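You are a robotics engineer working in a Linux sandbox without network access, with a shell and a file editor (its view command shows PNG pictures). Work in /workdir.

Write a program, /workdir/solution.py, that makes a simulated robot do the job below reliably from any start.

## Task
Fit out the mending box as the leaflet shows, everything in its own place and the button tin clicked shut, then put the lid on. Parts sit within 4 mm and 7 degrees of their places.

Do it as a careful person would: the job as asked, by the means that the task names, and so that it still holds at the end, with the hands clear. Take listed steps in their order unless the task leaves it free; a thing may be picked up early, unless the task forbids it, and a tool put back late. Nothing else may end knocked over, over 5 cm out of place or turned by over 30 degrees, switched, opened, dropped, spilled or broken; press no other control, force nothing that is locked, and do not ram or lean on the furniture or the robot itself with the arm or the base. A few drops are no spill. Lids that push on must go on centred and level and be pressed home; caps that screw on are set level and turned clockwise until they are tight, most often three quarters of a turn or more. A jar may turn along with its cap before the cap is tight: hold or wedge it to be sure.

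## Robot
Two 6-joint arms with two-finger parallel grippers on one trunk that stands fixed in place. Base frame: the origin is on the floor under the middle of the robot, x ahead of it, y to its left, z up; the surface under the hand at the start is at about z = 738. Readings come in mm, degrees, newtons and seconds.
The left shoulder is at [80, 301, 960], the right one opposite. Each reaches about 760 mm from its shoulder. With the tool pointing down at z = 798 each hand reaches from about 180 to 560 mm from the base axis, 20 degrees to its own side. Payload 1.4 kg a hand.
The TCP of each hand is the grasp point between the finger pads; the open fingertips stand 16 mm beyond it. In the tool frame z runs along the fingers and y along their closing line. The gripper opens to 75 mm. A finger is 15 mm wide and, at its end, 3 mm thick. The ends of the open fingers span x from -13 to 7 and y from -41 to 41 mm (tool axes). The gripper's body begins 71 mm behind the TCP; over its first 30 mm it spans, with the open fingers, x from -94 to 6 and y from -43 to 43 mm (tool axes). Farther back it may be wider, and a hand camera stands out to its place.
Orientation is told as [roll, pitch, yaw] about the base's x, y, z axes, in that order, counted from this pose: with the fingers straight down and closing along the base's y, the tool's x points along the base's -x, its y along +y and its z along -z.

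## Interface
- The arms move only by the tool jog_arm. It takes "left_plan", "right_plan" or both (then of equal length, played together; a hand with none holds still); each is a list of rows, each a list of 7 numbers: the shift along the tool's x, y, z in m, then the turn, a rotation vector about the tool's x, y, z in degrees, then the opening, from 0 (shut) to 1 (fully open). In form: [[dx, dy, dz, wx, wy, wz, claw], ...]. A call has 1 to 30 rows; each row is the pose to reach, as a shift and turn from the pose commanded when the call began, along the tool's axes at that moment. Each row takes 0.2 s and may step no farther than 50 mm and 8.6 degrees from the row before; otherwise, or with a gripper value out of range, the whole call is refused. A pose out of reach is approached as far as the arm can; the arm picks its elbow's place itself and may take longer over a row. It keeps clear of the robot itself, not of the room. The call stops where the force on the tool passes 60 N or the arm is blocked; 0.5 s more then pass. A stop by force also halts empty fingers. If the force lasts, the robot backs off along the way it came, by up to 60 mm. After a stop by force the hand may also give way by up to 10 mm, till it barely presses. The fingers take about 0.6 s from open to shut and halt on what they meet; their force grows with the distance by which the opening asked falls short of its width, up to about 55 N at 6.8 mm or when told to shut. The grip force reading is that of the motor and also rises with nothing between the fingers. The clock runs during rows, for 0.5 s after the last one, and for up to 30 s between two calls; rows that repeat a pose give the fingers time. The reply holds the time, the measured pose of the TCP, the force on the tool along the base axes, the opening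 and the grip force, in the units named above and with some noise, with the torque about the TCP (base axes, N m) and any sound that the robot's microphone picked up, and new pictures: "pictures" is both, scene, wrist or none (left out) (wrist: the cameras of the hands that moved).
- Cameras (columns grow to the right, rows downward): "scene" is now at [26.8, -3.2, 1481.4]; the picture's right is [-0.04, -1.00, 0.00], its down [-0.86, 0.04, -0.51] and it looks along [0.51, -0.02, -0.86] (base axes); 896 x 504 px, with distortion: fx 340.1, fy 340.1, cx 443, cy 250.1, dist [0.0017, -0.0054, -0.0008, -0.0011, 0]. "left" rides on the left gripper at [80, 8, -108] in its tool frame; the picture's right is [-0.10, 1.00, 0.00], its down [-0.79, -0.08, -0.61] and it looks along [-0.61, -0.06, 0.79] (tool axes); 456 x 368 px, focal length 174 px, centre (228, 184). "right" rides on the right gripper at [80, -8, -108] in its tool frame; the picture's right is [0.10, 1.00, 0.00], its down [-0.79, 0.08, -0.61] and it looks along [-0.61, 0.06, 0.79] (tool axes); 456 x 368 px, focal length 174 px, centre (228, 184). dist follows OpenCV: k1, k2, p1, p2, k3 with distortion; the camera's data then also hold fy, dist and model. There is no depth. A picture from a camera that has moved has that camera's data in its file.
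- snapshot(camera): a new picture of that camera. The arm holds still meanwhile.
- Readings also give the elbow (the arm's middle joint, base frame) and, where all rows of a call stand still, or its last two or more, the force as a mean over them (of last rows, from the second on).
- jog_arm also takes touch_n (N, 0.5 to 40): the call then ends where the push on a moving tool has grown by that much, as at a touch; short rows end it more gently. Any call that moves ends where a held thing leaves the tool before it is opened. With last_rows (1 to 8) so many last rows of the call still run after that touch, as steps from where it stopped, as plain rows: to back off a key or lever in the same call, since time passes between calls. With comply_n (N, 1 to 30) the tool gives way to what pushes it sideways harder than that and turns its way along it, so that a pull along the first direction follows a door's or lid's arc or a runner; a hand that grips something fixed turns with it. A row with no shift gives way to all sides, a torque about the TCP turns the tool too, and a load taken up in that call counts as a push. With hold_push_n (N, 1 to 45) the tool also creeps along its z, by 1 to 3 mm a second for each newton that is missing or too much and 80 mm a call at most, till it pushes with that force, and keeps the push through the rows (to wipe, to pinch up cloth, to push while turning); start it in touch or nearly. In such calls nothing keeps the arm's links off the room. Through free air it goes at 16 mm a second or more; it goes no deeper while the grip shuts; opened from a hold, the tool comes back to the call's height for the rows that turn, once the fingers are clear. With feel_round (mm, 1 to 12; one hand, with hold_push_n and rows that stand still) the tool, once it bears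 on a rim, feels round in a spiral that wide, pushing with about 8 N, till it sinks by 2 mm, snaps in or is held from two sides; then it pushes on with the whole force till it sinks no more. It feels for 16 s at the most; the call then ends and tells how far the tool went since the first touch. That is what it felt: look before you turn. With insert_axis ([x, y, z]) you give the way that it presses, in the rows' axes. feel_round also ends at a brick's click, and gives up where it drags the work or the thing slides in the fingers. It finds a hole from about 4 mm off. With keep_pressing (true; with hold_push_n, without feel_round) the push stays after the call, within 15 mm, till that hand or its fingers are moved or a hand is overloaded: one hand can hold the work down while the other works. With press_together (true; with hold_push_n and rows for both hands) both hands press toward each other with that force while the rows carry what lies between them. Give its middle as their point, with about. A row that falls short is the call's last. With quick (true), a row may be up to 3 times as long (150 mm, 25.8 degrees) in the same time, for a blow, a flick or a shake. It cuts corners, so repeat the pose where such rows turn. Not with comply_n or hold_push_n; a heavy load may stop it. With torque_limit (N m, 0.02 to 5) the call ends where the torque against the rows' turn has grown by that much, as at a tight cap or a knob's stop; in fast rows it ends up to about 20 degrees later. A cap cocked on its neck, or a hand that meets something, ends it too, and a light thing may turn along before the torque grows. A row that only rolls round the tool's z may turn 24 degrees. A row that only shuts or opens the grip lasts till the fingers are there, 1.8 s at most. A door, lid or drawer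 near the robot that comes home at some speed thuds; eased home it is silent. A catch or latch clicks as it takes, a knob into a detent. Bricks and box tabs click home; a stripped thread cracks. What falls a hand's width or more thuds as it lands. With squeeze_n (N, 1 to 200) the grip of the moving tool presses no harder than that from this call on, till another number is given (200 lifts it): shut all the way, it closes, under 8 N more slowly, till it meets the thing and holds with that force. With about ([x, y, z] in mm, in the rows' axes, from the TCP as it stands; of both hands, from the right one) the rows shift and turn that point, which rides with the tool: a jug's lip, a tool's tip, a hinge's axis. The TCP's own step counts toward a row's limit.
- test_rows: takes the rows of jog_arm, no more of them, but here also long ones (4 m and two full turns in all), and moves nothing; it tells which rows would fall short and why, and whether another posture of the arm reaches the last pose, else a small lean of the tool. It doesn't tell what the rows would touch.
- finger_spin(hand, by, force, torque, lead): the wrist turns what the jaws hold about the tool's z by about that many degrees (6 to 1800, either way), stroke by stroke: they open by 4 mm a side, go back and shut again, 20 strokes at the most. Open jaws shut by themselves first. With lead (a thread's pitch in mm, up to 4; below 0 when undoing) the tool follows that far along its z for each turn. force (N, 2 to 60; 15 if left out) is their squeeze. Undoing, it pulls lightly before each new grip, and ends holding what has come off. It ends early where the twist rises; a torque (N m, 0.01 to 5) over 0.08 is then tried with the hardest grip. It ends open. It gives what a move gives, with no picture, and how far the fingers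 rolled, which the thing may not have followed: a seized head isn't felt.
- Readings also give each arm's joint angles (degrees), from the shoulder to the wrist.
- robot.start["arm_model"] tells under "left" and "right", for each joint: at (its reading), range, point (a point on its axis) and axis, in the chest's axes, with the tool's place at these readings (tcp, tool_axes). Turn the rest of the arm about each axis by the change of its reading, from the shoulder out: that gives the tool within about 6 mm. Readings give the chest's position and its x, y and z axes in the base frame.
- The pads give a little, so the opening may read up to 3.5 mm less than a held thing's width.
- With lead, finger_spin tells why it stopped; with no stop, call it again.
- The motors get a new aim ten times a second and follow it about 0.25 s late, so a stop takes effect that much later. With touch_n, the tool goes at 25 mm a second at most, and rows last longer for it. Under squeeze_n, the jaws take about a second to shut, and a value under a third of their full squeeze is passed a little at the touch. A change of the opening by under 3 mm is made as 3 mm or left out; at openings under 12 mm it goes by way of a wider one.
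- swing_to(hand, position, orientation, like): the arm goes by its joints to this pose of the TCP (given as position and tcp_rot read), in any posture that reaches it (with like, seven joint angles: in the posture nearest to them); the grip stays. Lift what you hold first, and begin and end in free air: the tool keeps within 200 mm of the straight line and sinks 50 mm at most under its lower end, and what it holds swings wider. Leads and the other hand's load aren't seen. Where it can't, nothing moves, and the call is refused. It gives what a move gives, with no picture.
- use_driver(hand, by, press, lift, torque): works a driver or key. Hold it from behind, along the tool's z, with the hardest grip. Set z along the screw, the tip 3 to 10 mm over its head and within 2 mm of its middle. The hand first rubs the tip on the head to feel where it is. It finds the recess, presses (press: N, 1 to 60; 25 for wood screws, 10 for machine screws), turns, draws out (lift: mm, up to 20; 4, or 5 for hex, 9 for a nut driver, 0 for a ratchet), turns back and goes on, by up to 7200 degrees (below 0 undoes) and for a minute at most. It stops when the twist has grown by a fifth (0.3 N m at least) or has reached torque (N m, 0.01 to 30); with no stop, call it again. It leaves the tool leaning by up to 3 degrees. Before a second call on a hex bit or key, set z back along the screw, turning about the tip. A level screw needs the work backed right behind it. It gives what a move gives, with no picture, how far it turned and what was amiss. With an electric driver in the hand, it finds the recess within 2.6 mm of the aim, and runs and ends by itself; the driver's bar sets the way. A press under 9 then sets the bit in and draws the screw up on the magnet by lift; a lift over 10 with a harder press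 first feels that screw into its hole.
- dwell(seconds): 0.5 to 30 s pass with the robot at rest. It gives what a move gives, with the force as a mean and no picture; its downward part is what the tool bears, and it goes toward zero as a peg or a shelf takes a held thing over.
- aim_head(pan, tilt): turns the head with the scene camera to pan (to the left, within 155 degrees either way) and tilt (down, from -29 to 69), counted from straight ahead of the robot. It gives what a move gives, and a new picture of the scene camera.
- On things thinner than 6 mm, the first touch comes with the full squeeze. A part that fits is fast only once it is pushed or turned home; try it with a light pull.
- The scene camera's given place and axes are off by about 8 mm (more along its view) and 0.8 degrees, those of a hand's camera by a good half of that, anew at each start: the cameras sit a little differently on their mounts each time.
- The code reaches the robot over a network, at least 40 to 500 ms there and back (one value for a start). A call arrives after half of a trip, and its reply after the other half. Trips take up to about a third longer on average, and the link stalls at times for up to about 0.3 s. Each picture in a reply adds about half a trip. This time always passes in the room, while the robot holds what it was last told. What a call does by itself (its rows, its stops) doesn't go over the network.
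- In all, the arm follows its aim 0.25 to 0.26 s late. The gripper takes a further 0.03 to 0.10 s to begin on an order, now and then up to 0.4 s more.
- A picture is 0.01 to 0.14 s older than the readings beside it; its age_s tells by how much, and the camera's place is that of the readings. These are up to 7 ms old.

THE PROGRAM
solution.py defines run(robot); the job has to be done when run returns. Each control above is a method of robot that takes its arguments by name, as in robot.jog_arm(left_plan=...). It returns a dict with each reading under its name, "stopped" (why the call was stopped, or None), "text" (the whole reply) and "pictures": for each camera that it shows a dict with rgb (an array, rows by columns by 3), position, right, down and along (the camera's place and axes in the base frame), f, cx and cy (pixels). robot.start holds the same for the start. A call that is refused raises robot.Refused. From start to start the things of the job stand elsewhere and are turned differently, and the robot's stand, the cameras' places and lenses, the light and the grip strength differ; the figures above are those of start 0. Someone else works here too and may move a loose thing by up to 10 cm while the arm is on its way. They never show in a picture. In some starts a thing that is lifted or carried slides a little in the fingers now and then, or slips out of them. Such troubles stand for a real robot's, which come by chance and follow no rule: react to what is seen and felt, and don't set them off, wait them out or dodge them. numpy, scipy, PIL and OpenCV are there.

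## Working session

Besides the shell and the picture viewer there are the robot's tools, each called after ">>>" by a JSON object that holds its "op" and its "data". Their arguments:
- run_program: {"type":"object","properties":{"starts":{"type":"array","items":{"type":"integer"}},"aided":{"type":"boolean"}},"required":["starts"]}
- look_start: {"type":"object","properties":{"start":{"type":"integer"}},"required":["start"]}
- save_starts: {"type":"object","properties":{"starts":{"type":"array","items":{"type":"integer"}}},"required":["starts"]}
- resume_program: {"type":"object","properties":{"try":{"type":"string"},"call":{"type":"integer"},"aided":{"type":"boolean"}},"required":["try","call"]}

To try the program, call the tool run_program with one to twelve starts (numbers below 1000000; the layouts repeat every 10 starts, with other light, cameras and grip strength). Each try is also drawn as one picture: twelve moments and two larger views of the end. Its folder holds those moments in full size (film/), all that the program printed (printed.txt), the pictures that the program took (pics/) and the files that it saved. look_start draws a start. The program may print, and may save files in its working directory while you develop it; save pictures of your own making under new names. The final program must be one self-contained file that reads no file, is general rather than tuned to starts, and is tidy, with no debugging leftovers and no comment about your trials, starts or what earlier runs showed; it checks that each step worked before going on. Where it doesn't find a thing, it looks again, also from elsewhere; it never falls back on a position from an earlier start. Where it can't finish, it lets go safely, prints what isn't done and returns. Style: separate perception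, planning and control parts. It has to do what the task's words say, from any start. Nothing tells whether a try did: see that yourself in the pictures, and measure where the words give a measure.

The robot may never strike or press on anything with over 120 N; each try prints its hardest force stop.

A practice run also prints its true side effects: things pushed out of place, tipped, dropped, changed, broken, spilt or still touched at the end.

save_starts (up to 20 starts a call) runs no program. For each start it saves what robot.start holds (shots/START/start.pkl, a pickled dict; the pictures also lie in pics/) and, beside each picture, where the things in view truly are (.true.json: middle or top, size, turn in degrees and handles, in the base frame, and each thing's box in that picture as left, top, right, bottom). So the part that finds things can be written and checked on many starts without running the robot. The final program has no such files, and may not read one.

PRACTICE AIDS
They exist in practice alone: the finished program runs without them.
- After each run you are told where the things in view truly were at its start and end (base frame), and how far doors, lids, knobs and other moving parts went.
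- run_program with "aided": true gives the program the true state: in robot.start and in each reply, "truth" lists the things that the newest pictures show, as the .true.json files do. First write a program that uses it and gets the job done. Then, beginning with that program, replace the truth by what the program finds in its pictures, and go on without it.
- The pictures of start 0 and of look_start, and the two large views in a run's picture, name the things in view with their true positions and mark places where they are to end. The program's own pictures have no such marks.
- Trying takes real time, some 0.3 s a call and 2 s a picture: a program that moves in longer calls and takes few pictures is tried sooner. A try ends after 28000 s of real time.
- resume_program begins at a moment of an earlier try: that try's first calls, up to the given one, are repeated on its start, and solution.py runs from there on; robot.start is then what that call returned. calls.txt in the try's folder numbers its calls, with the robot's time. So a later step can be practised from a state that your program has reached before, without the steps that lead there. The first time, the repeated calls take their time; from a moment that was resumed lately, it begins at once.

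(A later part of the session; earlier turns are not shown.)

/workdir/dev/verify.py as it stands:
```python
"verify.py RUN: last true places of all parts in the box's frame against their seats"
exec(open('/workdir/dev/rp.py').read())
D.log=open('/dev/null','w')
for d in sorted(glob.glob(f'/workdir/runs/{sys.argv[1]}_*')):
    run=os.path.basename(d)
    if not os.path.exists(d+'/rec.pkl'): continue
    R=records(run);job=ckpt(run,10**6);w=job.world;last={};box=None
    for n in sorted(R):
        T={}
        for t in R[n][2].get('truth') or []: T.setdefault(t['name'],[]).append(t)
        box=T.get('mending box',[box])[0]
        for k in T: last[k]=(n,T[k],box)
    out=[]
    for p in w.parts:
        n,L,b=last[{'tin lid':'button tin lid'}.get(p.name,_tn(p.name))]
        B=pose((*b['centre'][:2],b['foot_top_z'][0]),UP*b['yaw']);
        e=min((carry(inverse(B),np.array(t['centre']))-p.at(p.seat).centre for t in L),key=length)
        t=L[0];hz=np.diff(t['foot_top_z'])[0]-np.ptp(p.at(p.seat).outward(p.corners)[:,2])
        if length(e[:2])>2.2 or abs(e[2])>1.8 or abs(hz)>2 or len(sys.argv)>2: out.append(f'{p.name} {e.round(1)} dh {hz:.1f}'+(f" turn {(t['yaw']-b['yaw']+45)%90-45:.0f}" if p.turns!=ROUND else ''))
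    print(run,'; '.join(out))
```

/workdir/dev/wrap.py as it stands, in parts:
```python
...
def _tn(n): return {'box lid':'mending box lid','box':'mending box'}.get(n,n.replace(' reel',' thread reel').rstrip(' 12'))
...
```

```bash
cd /workdir && cat dev/rp.py && cat dev/wrap.py && cat dev/hooks.py | head -70
```

```text
"exec this: replay helpers.  job=replay('006_start5',ck=None,until=N)"
exec(open('/workdir/dev/dv.py').read())
STOP_AT=RESUME=None;MAXBAD=99
exec(compile(open('/workdir/dev/wrap.py').read(),'/workdir/dev/wrap.py','exec'))
D.pics=False;D.log=sys.stdout
def rdir(run): return sorted(glob.glob(f'/workdir/runs/{run}*'),key=len)[0]
@functools.lru_cache(2)
def records(run):
    R={};f=open(rdir(run)+'/rec.pkl','rb')
    try:
        while True: r=pickle.load(f);R[r[0]]=r[1:]
    except Exception: return R
def reply(run,n): return _unpack(records(run)[n][2])
class End(BaseException): pass
class Replay:
    Refused=ValueError
    def __init__(s,run,until): s.run,s.until,s.start=run,until,reply(run,0)
    def __getattr__(s,name):
        def call(**kw):
            if D.n>=s.until or D.n+1 not in records(s.run): raise End
            n0,k0,o=records(s.run)[D.n+1]
            if n0!=name or set(k0)!=set(kw): LOG('DIVERGED',n0,list(k0),name,list(kw));raise End
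            o=_unpack(o);_seen(name,kw,o);return o
        return call
def ckpt(run,n):
    c=max(k for k in (int(os.path.basename(f)[2:-4]) for f in glob.glob(rdir(run)+'/ck*.pkl')) if k<=n)
    job=_load(f'{rdir(run)}/ck{c}.pkl',Replay(run,n));refresh(job);return job
def replay(run,until,fresh=False):
    try:
        if fresh: D.n=0;job=Job(Replay(run,until));job.get_bearings()
        else: job=ckpt(run,until-1)
        job.fit_out()
    except End: pass
    return job
def forward(job,run,upto):
    "advance the calibration through recorded calls without replaying decisions; returns {n:[views]}"
    V={};w=job.world
    for n in range(D.n+1,upto+1):
        o=reply(run,n);D.n=n;job.arms.reply=o
        for t in o.get('truth') or []: D.truth[t['name']]=[u for u in o['truth'] if u['name']==t['name']];D.fresh[t['name']]=n
        for c in SIDES: w.calibration.travelled(c,tool_read(o,c))
        for c in o['pictures']:
            v=w.view(o,c);V.setdefault(n,[]).append(v)
            if c!='scene' and w.overlooks_box(v): w.register(v)
    return V


# ---------------- DEV WRAPPER ----------------
import os,sys,time,pickle,traceback,io
np.set_printoptions(suppress=True,linewidth=220,precision=1)
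cv2.setNumThreads(1)
_G=globals()
class _P(pickle.Pickler):
    def persistent_id(s,o):
        if isinstance(o,type) and _G.get(o.__name__) is o and o.__module__==Body.__module__: return o.__name__
        if o is PLATFORM: return 'PLATFORM'
class _U(pickle.Unpickler):
    def persistent_load(s,n): return _G[n]
class D: bad=0;n=0;log=None;depth=0;truth={};job=None;t0=time.time();pics=True;rt=0;fresh={}
def LOG(*a): print(f'{D.n:4d} {D.rt:5.0f}s '+' '*D.depth,*a,file=D.log,flush=True)
def _tn(n): return {'box lid':'mending box lid','box':'mending box'}.get(n,n.replace(' reel',' thread reel').rstrip(' 12'))
def _st(p):
    if p is None or p.T is None: return 'None'
    L=D.truth.get(_tn(p.name),[]);s=f'{p.centre.round(1)} tilt {angle_between(p.T[:3,2],UP):.0f} cert {p.certainty:.2f}'
    if L: s+=f" terr {min((p.centre-t['centre'] for t in L),key=length).round(1)}"+('' if D.fresh[_tn(p.name)]==D.n else '(old)')
    return s
def _pack(o):
    o=dict(o);o['pictures']={c:{**p,'rgb':cv2.imencode('.png',np.asarray(p['rgb']),[cv2.IMWRITE_PNG_COMPRESSION,1])[1]} for c,p in (o.get('pictures') or {}).items()};return o
def _unpack(o):
    o=dict(o);o['pictures']={c:{**p,'rgb':cv2.imdecode(p['rgb'],1)} for c,p in o['pictures'].items()};return o
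def _seen(name,kw,o):
    D.n+=1;D.rt=o['t'];T={}
    for t in o.get('truth') or []: T.setdefault(t['name'],[]).append(t);D.fresh[t['name']]=D.n
    D.truth.update(T)
    sides=[c for c in SIDES if c+'_plan' in kw];c=sides[-1] if sides else 'left'
    extra=[l for l in o['text'].split('\n') if not l.startswith(('t:','left_','right_','chest','head','left joints allow','right joints allow','pictures','truth')) and 'pics/' not in l]
    LOG('.',name[:3],''.join(x[0] for x in sides),len(kw.get(c+'_plan',[])),{k:(np.round(v,2).tolist() if isinstance(v,list) else v) for k,v in kw.items() if '_plan' not in k} or '',o[c+'_position'],'F',o[c+'_contact_force'],'w',o[c+'_grip_width'],' | '.join(extra).replace('the force on the tool changed by as much as was asked; the commanded pose now lies on the row\'s line, as far along as the tool got','touch')[:400])
class Rec:
    def __init__(s,r): s.r,s.start,s.Refused,s.f=r,r.start,r.Refused,open('rec.pkl','wb');pickle.dump((D.n,'start',{},_pack(r.start)),s.f)
    def __getattr__(s,name):
        def call(**kw):
            if os.path.exists('/workdir/STOP') or time.time()-D.t0>MAXT: raise KeyboardInterrupt
            o=getattr(s.r,name)(**kw);_seen(name,kw,o);pickle.dump((D.n,name,kw,_pack(o)),s.f);s.f.flush();return o
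        return call
def _ov(tag,body,views,world):
    if not D.pics or body is None or body.T is None or not views: return
    ims=[]
    for v in views[-3:]:
        c=v.project(body.centre).clip(0,v.size);r=float(np.clip(1.5*body.reach*v.f/length(body.centre-v.eye),30,190));s=150/r
        M=np.array([[s,0,150-c[0]*s],[0,s,150-c[1]*s]]);im=cv2.warpAffine(np.clip(v.rgb*1.15,0,255).astype(np.uint8),M,(300,300),flags=cv2.INTER_CUBIC)
        w=body.outward(body.edges(v.eye)[0]);w=w[v.sees(w,[body]+world.fixed()+world.known(body)+v.hands,.3)]
        for p in v.project(w): cv2.circle(im,tuple(np.int32((M@[*p,1])*16).tolist()),10,(0,255,255),-1,cv2.LINE_AA,4)
        ims.append(im)
    im=np.hstack(ims)[...,::-1].copy();cv2.putText(im,f'{D.n} {tag} {body.name}',(3,14),0,.5,(0,255,255),1)
    os.makedirs('ov',exist_ok=True);cv2.imwrite(f"ov/{D.n:04d}_{tag}_{body.name.replace(' ','_')}.jpg",im)
def _hook(cls,name,after=None,before=None):
    f=getattr(cls,name)
    def g(s,*a,**k):
        if before: before(s,*a,**k)
        t=time.process_time();D.depth+=1
        try: r=f(s,*a,**k)
        except Exception as e:
            if not hasattr(e,'told'):
                e.told=1;LOG('MISHAP',name,e);D.bad+=1
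                if not isinstance(e,Mishap): traceback.print_exc(file=D.log)
            raise
        finally: D.depth-=1
        m=after and after(s,r,*a,**k)
        if m: LOG(name,m,f'[{time.process_time()-t:.1f}s]')
        return r
    setattr(cls,name,g)
def _tl(T): return 'None' if T is None else f'{T[:3,3].round()} tilt {angle_between(T[:3,2],-UP):.0f}'
def _ck(s,part):
    r=s.arms.robot;s.arms.robot=None
    if D.pics:
        with open(f'ck{D.n}.pkl','wb') as f: _P(f).dump((D.n,s,D.truth,D.fresh))
    s.arms.robot=r;LOG('ATTEMPT',part.name,part.failures,f'real {time.time()-D.t0:.0f} cpu {time.process_time():.0f}')
    if os.path.exists('/workdir/STOP') or os.path.exists('STOP') or (STOP_AT or '#') in part.name or D.bad>=MAXBAD: raise KeyboardInterrupt
exec(open('/workdir/dev/hooks.py').read())
_run=run
def _load(path,robot):
    D.n,job,D.truth,D.fresh=_U(open(path,'rb')).load();job.arms.robot=robot;return job
def run(robot):
    D.log=open('log.txt','w');init=Job.__init__
    def keep(s,r):
        if RESUME: s.__dict__.update(_load(RESUME,r).__dict__);s.arms.reply=r.start;Job.get_bearings=lambda s:None;refresh(s)
        else: init(s,r)
        D.job=s
    Job.__init__=keep
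    Job.finish=(lambda f:lambda s:(f(s) if sum(not p.seated for p in s.world.parts)<8 else None))(Job.finish)
    try: _run(Rec(robot))
    except KeyboardInterrupt: print('stopped')
    except Exception: traceback.print_exc(file=D.log);print(traceback.format_exc()[-500:])
    LOG('END',[p.name for p in D.job.world.parts if not p.seated],f'real {time.time()-D.t0:.0f} cpu {time.process_time():.0f}')
def refresh(job):
    "take new models into a checkpoint"
    for p,q in zip(job.world.parts,sum(leaflet_steps(job.world.box.scale),[])):
        p.__dict__.update({k:v for k,v in q.__dict__.items() if k not in('T','certainty','seated','failures','last_seen','letdowns','origins','parked','misgrips','patience') or not hasattr(p,k)})
    job.planner.grips={}
    c=job.world.calibration
    c.stray=getattr(c,'stray',{})
def _sh(p):
    L=D.truth.get(_tn(p.name));e=min(length(p.centre-t['centre']) for t in L) if L and p.T is not None else 0
    return ''.join(x[:3].capitalize() for x in p.name.replace('needle ','').split())+f':{p.certainty*100:.0f}'+f'!{e:.0f}'*(e>7)
_hook(World,'register',lambda s,r,v,*a,**k:f'{v.camera} agr {v.agreement:.2f} surprise {v.surprise:.1f} box {s.calibration["box"]} scale {s.box.scale:.3f}')
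_hook(World,'review',lambda s,r,p,V:_ov('review',p,V,s) or f'{p.name} {r} {_st(p)}')
_hook(World,'search_for',lambda s,r,P,*a:' '.join(_sh(p) for p in P))
_hook(World,'notch_side',lambda s,r,p,V:f'{r:.2f}')
_hook(World,'survey',lambda s,r,V:str([(b.name,b.centre.round().tolist()) for b in s.fixed()+s.known()]))
_hook(World,'in_hand',lambda s,r,p,T,V:_ov('held',r or p,V,s) or (f'{p.name} agr {r.agreement:.2f} moved(tool) {(difference(r.T,p.T).reshape(2,3)@T[:3,:3]).ravel()} off seat {difference(p.likest(r.T,s.seat(p)),s.seat(p))} own-only {difference(s.fitted(p,p.T,V[-1:],HELD,T[:3,:3]).T,r.T) if len(V)>1 else 0} {_st(r).split("terr")[-1]}' if r else 'NONE'))
_hook(World,'check_seat',lambda s,r,p,V:_ov('seat',p,V,s) or f'{p.name} {r} '+('None' if p.T is None else f'off {difference(p.likest(p.T,s.seat(p)),s.seat(p))} {_st(p)}'))
_hook(World,'seen_through',lambda s,r,b,V:f'{r:.2f} agr {b.agreement:.2f}')
_hook(Planner,'pick',lambda s,r,p,*a:f'{p.name} cost {r[0]:.1f} {r[1]} {_tl(r[2])} width {r[3]} stations {len(r[4])}')
_hook(Planner,'put',lambda s,r,p,*a:f'cost {r[0]:.1f} {_tl(r[2])} '+(f'onward {r[1].onward:.1f} tilt {angle_between(r[1].T[:3,2],UP):.0f}' if r[1] else ''))
_hook(Planner,'hindrance',lambda s,r,p:r and r.name)
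_hook(Planner,'viewpoint',lambda s,r,side,*a:f'{side} cost {r[0]:.1f} {_tl(r[1])}')
_hook(Planner,'path',lambda s,r,side,*a:r[1]<=18 and f'{side} room {r[1]:.0f}')
_hook(Job,'sink',lambda s,r,T,*a:f'{r} {s.arms.load.part.centre-s.arms.load.part.at(T).centre}')
_hook(Arms,'snagged',lambda s,r:r and 'SNAGGED')
_hook(Arms,'strain',lambda s,r:r>3.5 and f'{r:.1f} z {s.tool(s.load.side)[2,3]:.1f} grip {s.load.grip[:3,3]} '+str([(D.truth[k][0]['centre'],D.truth[k][0]['foot_top_z']) for k in ('mending box lid','divider tray') if k in D.truth and s.load.part.reach>LARGE]))
_hook(Arms,'droop',lambda s,r,*a:f'{r.ravel()}')
_hook(Arms,'lower',lambda s,r,*a:f'{r:.1f}')
for _n in('hover','take','bring','insert','dip','set_down','press_home','check','find','recover','advance','inspect'): _hook(Job,_n,before=lambda s,*a,_n=_n:LOG('>',_n))
_hook(Job,'attempt',before=_ck)
_hook(World,'scrutinise',lambda s,r,p,V:_ov('review',p,V,s) or f'{p.name} {_st(p)}')
```

```bash
cd /workdir && python - <<'E'
s=open('dev/verify.py').read()
s=s.replace("        n,L,b=last[{'tin lid':'button tin lid'}.get(p.name,_tn(p.name))]\n","        k={'tin lid':'button tin lid'}.get(p.name,_tn(p.name))\n        if k not in last: out.append('?'+k);continue\n        n,L,b=last[k]\n")
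s=s.replace("f'{p.name} {e.round(1)}","f'{p.name}@{n} {e.round(1)}")
open('dev/verify.py','w').write(s)
E
python dev/verify.py 053 2>&1 | tail -20; ls runs/053_start60 | grep -v '^ck'
```

```text
053_start60 ?button tin; ?button tin lid; ?darning mushroom; ?tape measure
053_start61 ?button tin; ?button tin lid; ?darning mushroom; ?tape measure
053_start62 ?button tin; ?button tin lid; ?darning mushroom; ?tape measure
053_start63 ?button tin; ?button tin lid; ?darning mushroom; ?tape measure
053_start64 silver thimble@957 [-2.2 -0.9  0.2] dh 1.1; ?button tin; ?button tin lid; ?darning mushroom; ?tape measure
053_start65 ?button tin; ?button tin lid; ?darning mushroom; ?tape measure
053_start66 ?button tin; ?button tin lid; ?darning mushroom; ?tape measure
053_start67 ?button tin; ?button tin lid; ?darning mushroom; ?tape measure
053_start68 ?button tin; ?button tin lid; ?darning mushroom; ?tape measure
053_start69 ?button tin; ?button tin lid; ?darning mushroom; ?tape measure
calls.txt
film
film.png
log.txt
ov
pics
printed.txt
rec.pkl
solution.py
```

```bash
cd /workdir && cat src/a_geometry.py src/d_calibration.py
```

```text
"""Fits out the mending box as its leaflet shows and puts the lid on.

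The file has five parts: geometry, models of the things, perception, planning and control.
Lengths are in mm and angles in degrees; poses are 4 x 4 matrices in the base frame.
"""
import contextlib
import copy
import functools
import itertools

import cv2
import numpy as np
from scipy import ndimage
from scipy.spatial import ConvexHull
from scipy.spatial.transform import Rotation

# ======================================================================================
# Geometry
# ======================================================================================

UP = np.array([0.0, 0.0, 1.0])
SIDES = ("left", "right")


def unit(v):
    v = np.asarray(v, float)
    return v / np.maximum(np.linalg.norm(v, axis=-1, keepdims=True), 1e-12)


def length(v):
    return float(np.linalg.norm(v))


def pose(shift=(0, 0, 0), turn=(0, 0, 0)):
    """The pose with this origin, turned by this rotation vector."""
    T = np.eye(4)
    T[:3, :3] = cv2.Rodrigues(np.radians(np.asarray(turn, float)))[0]
    T[:3, 3] = shift
    return T


def spin(angle):
    return pose(turn=(0, 0, angle))


def inverse(T):
    out = np.eye(4)
    out[:3, :3] = T[:3, :3].T
    out[:3, 3] = -T[:3, 3] @ T[:3, :3]
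    return out


def carry(T, points):
    return np.asarray(points, float) @ T[:3, :3].T + T[:3, 3]


def carry_all(poses, points):
    """The points as carried by each of an array of poses."""
    return points @ poses[:, :3, :3].transpose(0, 2, 1) + poses[:, None, :3, 3]


def moved(T, shift=(0, 0, 0), turn=(0, 0, 0), about=None):
    """T turned about a point (its own origin by default) and shifted, along the outer axes."""
    about = T[:3, 3] if about is None else np.asarray(about, float)
    M = pose(turn=turn)
    M[:3, 3] = about - M[:3, :3] @ about + shift
    return M @ T


def raised(T, height):
    return moved(T, UP * height)


def difference(A, B):
    """The shift and turn, along the outer axes, that take pose B to pose A."""
    turn = Rotation.from_matrix(A[:3, :3] @ B[:3, :3].T).as_rotvec(degrees=True)
    return np.r_[A[:3, 3] - B[:3, 3], turn]


def between(A, B, share):
    step = difference(B, A) * share
    return moved(A, step[:3], step[3:])


def heading(v):
    return float(np.degrees(np.arctan2(v[1], v[0])))


def angle_between(a, b):
    return float(np.degrees(np.arccos(np.clip(unit(a) @ unit(b), -1, 1))))


def ring(count):
    angles = np.arange(count) * 2 * np.pi / count
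    return np.c_[np.cos(angles), np.sin(angles), np.zeros(count)]


class Hull:
    """A convex solid given by its corners."""

    def __init__(self, corners, paint):
        self.corners, self.paint = np.asarray(corners, float), paint
        self.middle = (self.corners.min(0) + self.corners.max(0)) / 2
        self.reach = np.linalg.norm(self.corners - self.middle, axis=1).max()
        hull = ConvexHull(self.corners)
        planes = hull.equations[np.unique(hull.equations.round(4), axis=0, return_index=True)[1]]
        self.normals, self.offsets = planes[:, :3], planes[:, 3]
        creases = {tuple(sorted(np.delete(face, k))) for i, face in enumerate(hull.simplices) for k in range(3)
                   if hull.equations[i, :3] @ hull.equations[hull.neighbors[i, k], :3] < 0.999}
        points, tangents = [], []
        for a, b in self.corners[sorted(creases)]:
            count = int(np.clip(length(b - a) / 4.7, 1, 24))
            points.append(a + np.outer((np.arange(count) + 0.5) / count, b - a))
            tangents.append(np.tile(unit(b - a), (count, 1)))
        self.points, self.tangents = np.vstack(points), np.vstack(tangents)

    def edges(self, eye):
        return self.points, self.tangents

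    def hit(self, eye, rays):
        """Distance along each ray to the surface (inf for a miss) and the normal there."""
        slope = self.normals @ rays.T
        t = -(self.normals @ eye + self.offsets)[:, None] / np.where(slope == 0, 1e-12, slope)
        entries = np.where(slope < 0, t, -np.inf)
        entry = entries.max(0)
        inside = (entry > 0) & (entry < np.where(slope >= 0, t, np.inf).min(0))
        return np.where(inside, entry, np.inf), self.normals[entries.argmax(0)]

    def distance(self, points):
        return (points @ self.normals.T + self.offsets).max(-1)


def block(xs, ys, zs, paint):
    return Hull(list(itertools.product(xs, ys, zs)), paint)


class Round:
    """An upright cylinder or cone, with a bore if wanted."""

    def __init__(self, zs, radii, paint, bore=0.0, at=(0, 0)):
        self.zs, self.radii = np.asarray(zs, float), np.broadcast_to(radii, 2).astype(float)
        self.paint, self.bore, self.foot = paint, bore, np.array([*at, 0.0])
        self.flare = np.diff(self.radii)[0] / np.diff(self.zs)[0]
        self.middle = self.foot + UP * self.zs.mean()
        self.reach = np.hypot(self.radii.max(), np.diff(self.zs)[0] / 2)
        circles = list(zip(self.zs, self.radii)) + [(z, bore) for z in self.zs if bore]
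        spokes = [ring(int(np.clip(r * 1.57, 8, 28))) for _, r in circles]
        self.points = np.vstack([self.foot + UP * z + r * s for (z, r), s in zip(circles, spokes)])
        self.corners, self.tangents = self.points, np.cross(UP, np.vstack(spokes))

    def radius(self, z):
        return self.radii[0] + self.flare * (z - self.zs[0])

    def edges(self, eye):
        """Its circles and the two lines of its outline as seen from the eye."""
        eye = eye - self.foot
        grazing = self.radius(eye[2]) / max(np.hypot(*eye[:2]), 1e-6)
        if abs(grazing) >= 1:
            return self.points, self.tangents
        count = int(np.clip(np.diff(self.zs)[0] / 3.7, 1, 10))
        z = self.zs[0] + np.diff(self.zs)[0] * (np.arange(count) + 0.5) / count
        points, tangents = [self.points], [self.tangents]
        for angle in np.arctan2(eye[1], eye[0]) + np.array([-1, 1]) * np.arccos(grazing):
            spoke = np.array([np.cos(angle), np.sin(angle), 0])
            points.append(self.foot + np.outer(z, UP) + np.outer(self.radius(z), spoke))
            tangents.append(np.tile(unit(UP + self.flare * spoke), (count, 1)))
        return np.vstack(points), np.vstack(tangents)

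    def hit(self, eye, rays):
        eye = eye - self.foot
        dx, dy, dz = rays.T
        a, b, c = dx * dx + dy * dy, eye[0] * dx + eye[1] * dy, eye[0] ** 2 + eye[1] ** 2
        r0, grow = self.radius(eye[2]), self.flare * dz
        with np.errstate(invalid="ignore", divide="ignore"):
            qa, qb = a - grow * grow, b - r0 * grow
            walls = [(-qb - np.sqrt(qb * qb - qa * (c - r0 * r0))) / qa]
            if self.bore:
                walls.append((-b + np.sqrt(b * b - a * (c - self.bore ** 2))) / a)
            end = int(eye[2] > self.zs.mean())
            t = (self.zs[end] - eye[2]) / dz
            square = (a * t + 2 * b) * t + c
            hits = [np.where((t > 0) & (square <= self.radii[end] ** 2) & (square >= self.bore ** 2), t, np.inf)]
            for t in walls:
                z = eye[2] + t * dz
                hits.append(np.where((t > 0) & (z >= self.zs[0]) & (z <= self.zs[1]), t, np.inf))
        face, t = np.argmin(hits, 0), np.min(hits, 0)
        out = unit((eye + np.minimum(t, 1e5)[:, None] * rays) * [1, 1, 0])
        normal = np.where(face[:, None] == 2, -out, (out - self.flare * UP) / np.hypot(1, self.flare))
        normal[face == 0] = UP * (2 * end - 1)
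        return t, normal

    def distance(self, points):
        points = points - self.foot
        r, z = np.hypot(points[..., 0], points[..., 1]), points[..., 2]
        side = (r - self.radius(np.clip(z, *self.zs))) / np.hypot(1, self.flare)
        if self.bore:
            side = np.maximum(side, self.bore - r)
        return np.maximum(side, np.maximum(self.zs[0] - z, z - self.zs[1]))


class Dome:
    """What lies above a height of an upright ellipsoid of revolution whose middle is at z."""

    def __init__(self, low, z, radius, height, paint):
        self.middle, self.radii, self.reach = UP * z, np.array([radius, radius, height]), max(radius, height)
        self.cut, self.paint = (low - z) / height, paint
        latitudes = np.linspace(np.arcsin(self.cut), 1.4, 5)
        self.corners = self.middle + self.radii * np.vstack([ring(12) * np.cos(a) + UP * np.sin(a) for a in latitudes])

    def edges(self, eye):
        """Its outline as seen from the eye."""
        eye = (eye - self.middle) / self.radii
        across, square = unit(np.cross(eye, (1e-3, 0, 1))), max(eye @ eye, 1)
        spokes = ring(32)[:, :2] @ [across, np.cross(unit(eye), across)]
        points = eye / square + spokes * np.sqrt(1 - 1 / square)
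        above = points[:, 2] > self.cut
        return self.middle + self.radii * points[above], unit(self.radii * np.cross(eye, spokes[above]))

    def hit(self, eye, rays):
        eye, rays = (eye - self.middle) / self.radii, rays / self.radii
        a, b = (rays * rays).sum(1), rays @ eye
        square = b * b - a * (eye @ eye - 1)
        t = (-b - np.sqrt(square.clip(0))) / a
        points = eye + t[:, None] * rays
        return np.where((square > 0) & (t > 0) & (points[:, 2] > self.cut), t, np.inf), unit(points / self.radii)

    def distance(self, points):
        scaled = (points - self.middle) / self.radii
        outside = (np.linalg.norm(scaled, axis=-1) - 1) / np.linalg.norm(unit(scaled) / self.radii, axis=-1).clip(1 / self.reach)
        return np.maximum(outside, (self.cut - scaled[..., 2]) * self.radii[2])


class Body:
    """Solids that move as one: they are given at nominal size, and scale sizes them."""

    def __init__(self, name, solids, T=None, scale=1.0, paint=None):
        self.name, self.solids, self.T, self.scale, self.paint = name, solids, T, scale, paint or solids[0].paint
        self.corners = np.vstack([s.corners for s in solids])
        self.middle = (self.corners.min(0) + self.corners.max(0)) / 2
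        self.reach = np.linalg.norm(self.corners - self.middle, axis=1).max() + 0.5
        self.bounds = np.array([(s.corners.min(0), s.corners.max(0)) for s in solids])

    def at(self, T):
        other = copy.copy(self)
        other.T = T
        return other

    @property
    def centre(self):
        return self.outward(self.middle)

    @property
    def foot(self):
        return self.outward(self.corners)[:, 2].min()

    @property
    def top(self):
        return self.outward(self.corners)[:, 2].max()

    def samples(self):
        """Some points spread through the body."""
        return self.outward(self.middle + 0.7 * (self.corners[::max(len(self.corners) // 25, 1)] - self.middle))

    def outward(self, points):
        return carry(self.T, np.asarray(points, float) * self.scale)

    def inward(self, points):
        return (points - self.T[:3, 3]) @ self.T[:3, :3] / self.scale

    def edges(self, eye):
        eye = self.inward(eye)
        points, tangents = zip(*(s.edges(eye) for s in self.solids if s.paint not in MOTLEY))
        return np.vstack(points), np.vstack(tangents)

    def distance(self, points, limit):
        """Distance from each point to the body, or the limit if that is less."""
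        out, corners = np.full(len(points), float(limit)), self.outward(self.corners)
        near = within(points, corners.min(0) - limit, corners.max(0) + limit)
        if len(near):
            local = np.asfortranarray(self.inward(points[near]))
            for solid, (low, high) in zip(self.solids, self.bounds):
                some = within(local, low - limit, high + limit)
                if len(some):
                    out[near[some]] = np.minimum(out[near[some]], solid.distance(local[some]) * self.scale)
        return out


def within(points, low, high):
    """Indices of the points between two corners."""
    some = np.flatnonzero((points[:, 0] > low[0]) & (points[:, 0] < high[0]) & (points[:, 2] < high[2]))
    y = points[some, 1]
    return some[(y > low[1]) & (y < high[1]) & (points[some, 2] > low[2])]


def rays_toward(thing, eye, rays):
    """Indices of the rays that pass through the thing's bounding sphere."""
    to = thing.middle - eye
    square = to @ to - thing.reach ** 2
    return np.flatnonzero(rays @ to > np.sqrt(square)) if square > 0 else np.arange(len(rays))


def shade(paint, normals, rays):
    """The colour of a surface under light from above; metal is bright where it mirrors what is above."""
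    if paint in METALS:
        mirrored = rays[:, 2] - 2 * (rays * normals).sum(1) * normals[:, 2]
        light = np.maximum(np.interp(mirrored, (-0.35, 0.8), (0.42, 1)), 2 * normals[:, 2] - 0.9)
    else:
        light = 0.52 + 0.48 * np.maximum(normals[:, 2], -0.4)
    return np.maximum(light[:, None] * np.add(PAINT[paint], 18) - 18, 6)


def trace(bodies, eye, rays):
    """What each ray from the eye meets: its distance, its expected colour and the body's index."""
    depth, owner = np.full(len(rays), np.inf), np.full(len(rays), -1)
    colour = np.tile(np.float32(PAINT["table"]), (len(rays), 1))
    for index, body in enumerate(bodies):
        local_eye, local_rays = body.inward(eye), rays @ body.T[:3, :3]
        towards = rays_toward(body, local_eye, local_rays)
        local_rays = local_rays[towards]
        for solid in body.solids if len(towards) else ():
            some = rays_toward(solid, local_eye, local_rays)
            if len(some):
                t, normal = solid.hit(local_eye, local_rays[some])
                first = t * body.scale < depth[towards[some]]
                which = towards[some[first]]
                depth[which], owner[which] = t[first] * body.scale, index
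                colour[which] = shade(solid.paint, normal[first] @ body.T[:3, :3].T, rays[which])
    return depth, colour, owner


def unhidden(points, eye, bodies, slack):
    """Which of the points lie no more than the slack behind the bodies, as seen from the eye."""
    return trace(bodies, eye, unit(points - eye))[0] > np.linalg.norm(points - eye, axis=1) - slack


def clearance(points, bodies, limit):
    """Distance from each of an array of points to the nearest of the bodies, or the limit if that is less."""
    flat = np.asfortranarray(points.reshape(-1, 3))
    low, high, nearest = flat.min(0) - limit, flat.max(0) + limit, np.full(len(flat), float(limit))
    for body in bodies:
        if length(np.clip(body.centre, low, high) - body.centre) < body.reach * body.scale:
            nearest = np.minimum(nearest, body.distance(flat, limit))
    return nearest.reshape(points.shape[:-1])


def tool_read(reply, side):
    T = pose(reply[side + "_position"])
    T[:3, :3] = Rotation.from_euler("xyz", reply[side + "_tcp_rot"], degrees=True).as_matrix() * [-1, 1, -1]
    return T


class Calibration:
    """A Kalman filter for the errors of arms and cameras, with the box as its measuring mark."""

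    ARM_SPREADS = {
        "base": (2.5, 2.5, 3.0, 0.3, 0.3, 0.01),
        "joints": (0.6, 0.4, 0.4, 2.2, 1.8, 2.2),
        "sag": (0.3, 0.15, 0.08),
        "play": (0.08, 0.05, 0.04, 0.06, 0.04, 0.08),
        "tool": (0.8, 0.5, 1.3, 0.3, 0.3, 0.3),
    }
    USUAL_SAG = np.array([0.4, 0.1, 0.22])
    LAG = np.array([0.10, 0.06, 0.02, 0.03, 0.03, 0.05])
    TRUE_POSTURE = np.array([0.0, 35.0, 70.0, 75.0, 0.0, 0.0])

    def __init__(self, start):
        spreads = {"box": (200, 200, 15, 30), "scale": (0.05,), "scene": (5, 5, 9, 0.6, 0.6, 0.6)}
        spreads.update({(side, key): spread for side in SIDES for key, spread in self.ARM_SPREADS.items()})
        ends = np.cumsum([len(spread) for spread in spreads.values()])
        self.slots = {key: np.arange(end - len(spreads[key]), end) for key, end in zip(spreads, ends)}
        self.state, self.covariance = np.zeros(ends[-1]), np.diag(np.concatenate(list(spreads.values())) ** 2)
        self.state[self.slots["scale"]] = 1.0
        self.joints = {side: joints_for(side, tool_read(start, side)) for side in SIDES}
        self.sense, self.stray = {side: np.zeros(6) for side in SIDES}, {}
        self.mounts = {side: inverse(tool_read(start, side)) @ View(start["pictures"][side]).told for side in SIDES}

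    def __getitem__(self, key):
        return self.state[self.slots[key]]

    @property
    def box_pose(self):
        return pose(self["box"][:3], UP * self["box"][3])

    @property
    def scale(self):
        return self["scale"][0]

    def joint_errors(self, side, joints):
        """By how much the joints truly stand beyond their readings, for one row of them or many."""
        levers = np.subtract(*(np.sin(np.radians(np.cumsum(q[..., 1:4], -1))) for q in (joints, self.TRUE_POSTURE)))
        loads = (levers * [0.55, 0.35, 0.1]) @ np.tri(3) / [1.0, 0.45, 0.1]
        sag = ((self.USUAL_SAG + self[side, "sag"]) * loads) @ np.eye(6)[1:4]
        return self[side, "joints"] + self[side, "play"] + sag - self.LAG * self.sense[side]

    def base_error(self, side):
        """The arm's misplacement as a whole; straight ahead the joints' errors hardly shift the TCP."""
        read, true = (joint_frames(side, self.TRUE_POSTURE + error)[-1][:3, 3] for error in (0, self[side, "joints"]))
        return moved(np.eye(4), self[side, "base"][:3] + read - true, self[side, "base"][3:], read)

    def stretch(self, side, joints=None):
        """How nearly straight an arm is, from 0 to 1; the more it is, the farther it strays from its reading."""
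        return np.interp((self.joints[side] if joints is None else joints)[..., 2], (23, 48), (1, 0))

    def true_tool(self, side, read):
        joints = joints_for(side, read)
        bent = joint_frames(side, joints + self.joint_errors(side, joints))[-1] @ inverse(joint_frames(side, joints)[-1])
        stray = self.stray.get(side, 0 * UP) * self.stretch(side, joints)
        return moved(self.base_error(side) @ bent @ read @ pose(*self[side, "tool"].reshape(2, 3)), stray)

    def reading_for(self, side, tool):
        """The reading at which the tool truly has this pose."""
        read = tool
        for _ in range(4):
            read = moved(read, *difference(tool, self.true_tool(side, read)).reshape(2, 3))
        return read

    def readings_for(self, side, tools):
        """Nearly the same for an array of poses."""
        joints = joints_for(side, inverse(self.base_error(side)) @ tools @ inverse(pose(*self[side, "tool"].reshape(2, 3))))
        return tools_for(side, joints - self.joint_errors(side, joints))

    def room(self, side, tools):
        """How far tool poses lie within the arm's range: in degrees of a joint, or in mm of its stretch or from itself."""
        tools = inverse(self.base_error(side)) @ tools
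        from_itself = camera_room(side, tools) - 6
        tools[..., :3, 3] -= self.stray.get(side, 0)
        joints = joints_for(side, tools) - self[side, "joints"]
        rooms = np.minimum(joints - JOINT_LIMITS[0], JOINT_LIMITS[1] - joints)
        rooms[..., 2] = np.minimum(rooms[..., 2], 515.6 - 516.2 * np.cos(np.radians(joints[..., 2] - 13.8) / 2))
        return np.minimum(rooms.min(-1), from_itself)

    def camera_pose(self, view):
        if view.camera == "scene":
            return view.told @ pose(*self["scene"].reshape(2, 3))
        return self.true_tool(view.camera, tool_read(view.reply, view.camera)) @ self.mounts[view.camera]

    def travelled(self, side, read):
        """Follows the arm: each joint lags against its last turn, and its other play is forgotten as it turns."""
        turns = joints_for(side, read) - self.joints[side]
        self.joints[side] = self.joints[side] + turns
        self.sense[side] = np.clip(self.sense[side] + turns / 0.12, -1, 1)
        slots = self.slots[side, "play"]
        kept = np.exp(-np.abs(turns).max() / 25) * (0.8 + 0.2 * np.exp(-np.abs(turns) / 0.3))
        self.state[slots] *= kept
        self.covariance[slots] *= kept[:, None]
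        self.covariance[:, slots] *= kept
        self.covariance[slots, slots] += (1 - kept ** 2) * np.square(self.ARM_SPREADS["play"])

    def hand_is_off(self, side, shift):
        """Takes in that the hand of a stretched arm stands off by a shift from where it was thought to be."""
        self.stray[side] = self.stray.get(side, 0) + shift / max(self.stretch(side), 0.6)

    def arm_may_be_off(self, side):
        slots = self.slots[side, "play"]
        self.covariance[slots, slots] += 8 * np.square(self.ARM_SPREADS["play"])

    def box_may_have_moved(self, distance):
        slots = self.slots["box"]
        self.covariance[slots, slots] += np.square([distance, distance, 0, distance / 2.5])

    def fix_frame(self):
        """From now on the box's present pose and size count as true, so that things found stay where they are."""
        slots = np.r_[self.slots["box"], self.slots["scale"]]
        tied = self.covariance[slots]
        self.covariance = self.covariance - tied.T @ np.linalg.solve(tied[:, slots] * (1 + 1e-6), tied)

    def mount_camera(self, side, views):
        """Finds how a camera sits on its hand from the open fingers, which stay sharp in the mean of its views."""
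        view, given = copy.copy(views[0]), self.mounts[side]
        view.rgb = np.mean([v.rgb for v in views], 0)
        sight = view, Body("fingers", finger_solids(FULL_OPENING), np.eye(4)), [Body("palm", palm_solids(FULL_OPENING), np.eye(4))]

        def arrange(x):
            view.T = moved(given, x[:3] * 3, x[3:] * 0.3)

        search(arrange, grid(*[(3, 0.33)] * 3, *[(0, 1)] * 3), sight)
        given = view.T
        fit(arrange, 6, lambda: [sight], (6, 4, 2))
        self.mounts[side] = view.T

    def learn(self, view, box, noise, limit=np.inf):
        """Takes in a view that was fitted to the box, unless it is more surprising than the limit.

        noise is the covariance of the camera's fitted pose. Returns the surprise, which is about 6 as a rule.
        """
        seen = inverse(box.T) @ view.T

        def misfit(state):
            self.state = state
            scaled = seen.copy()
            scaled[:3, 3] *= self.scale / box.scale
            return difference(self.box_pose @ scaled, self.camera_pose(view))

        before = state = self.state.copy()
        for _ in range(2):
            base = misfit(state)
            J = np.array([misfit(state + 1e-4 * e) - base for e in np.eye(len(state))]).T / 1e-4
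            news = J @ (state - before) - base
            weight = np.linalg.inv(J @ self.covariance @ J.T + noise)
            gain = self.covariance @ J.T @ weight
            state = before + gain @ news
        self.state, surprise = before, news @ weight @ news
        if surprise < limit:
            self.state, self.covariance = state, self.covariance - gain @ J @ self.covariance
            self.covariance = (self.covariance + self.covariance.T) / 2
        return surprise
```

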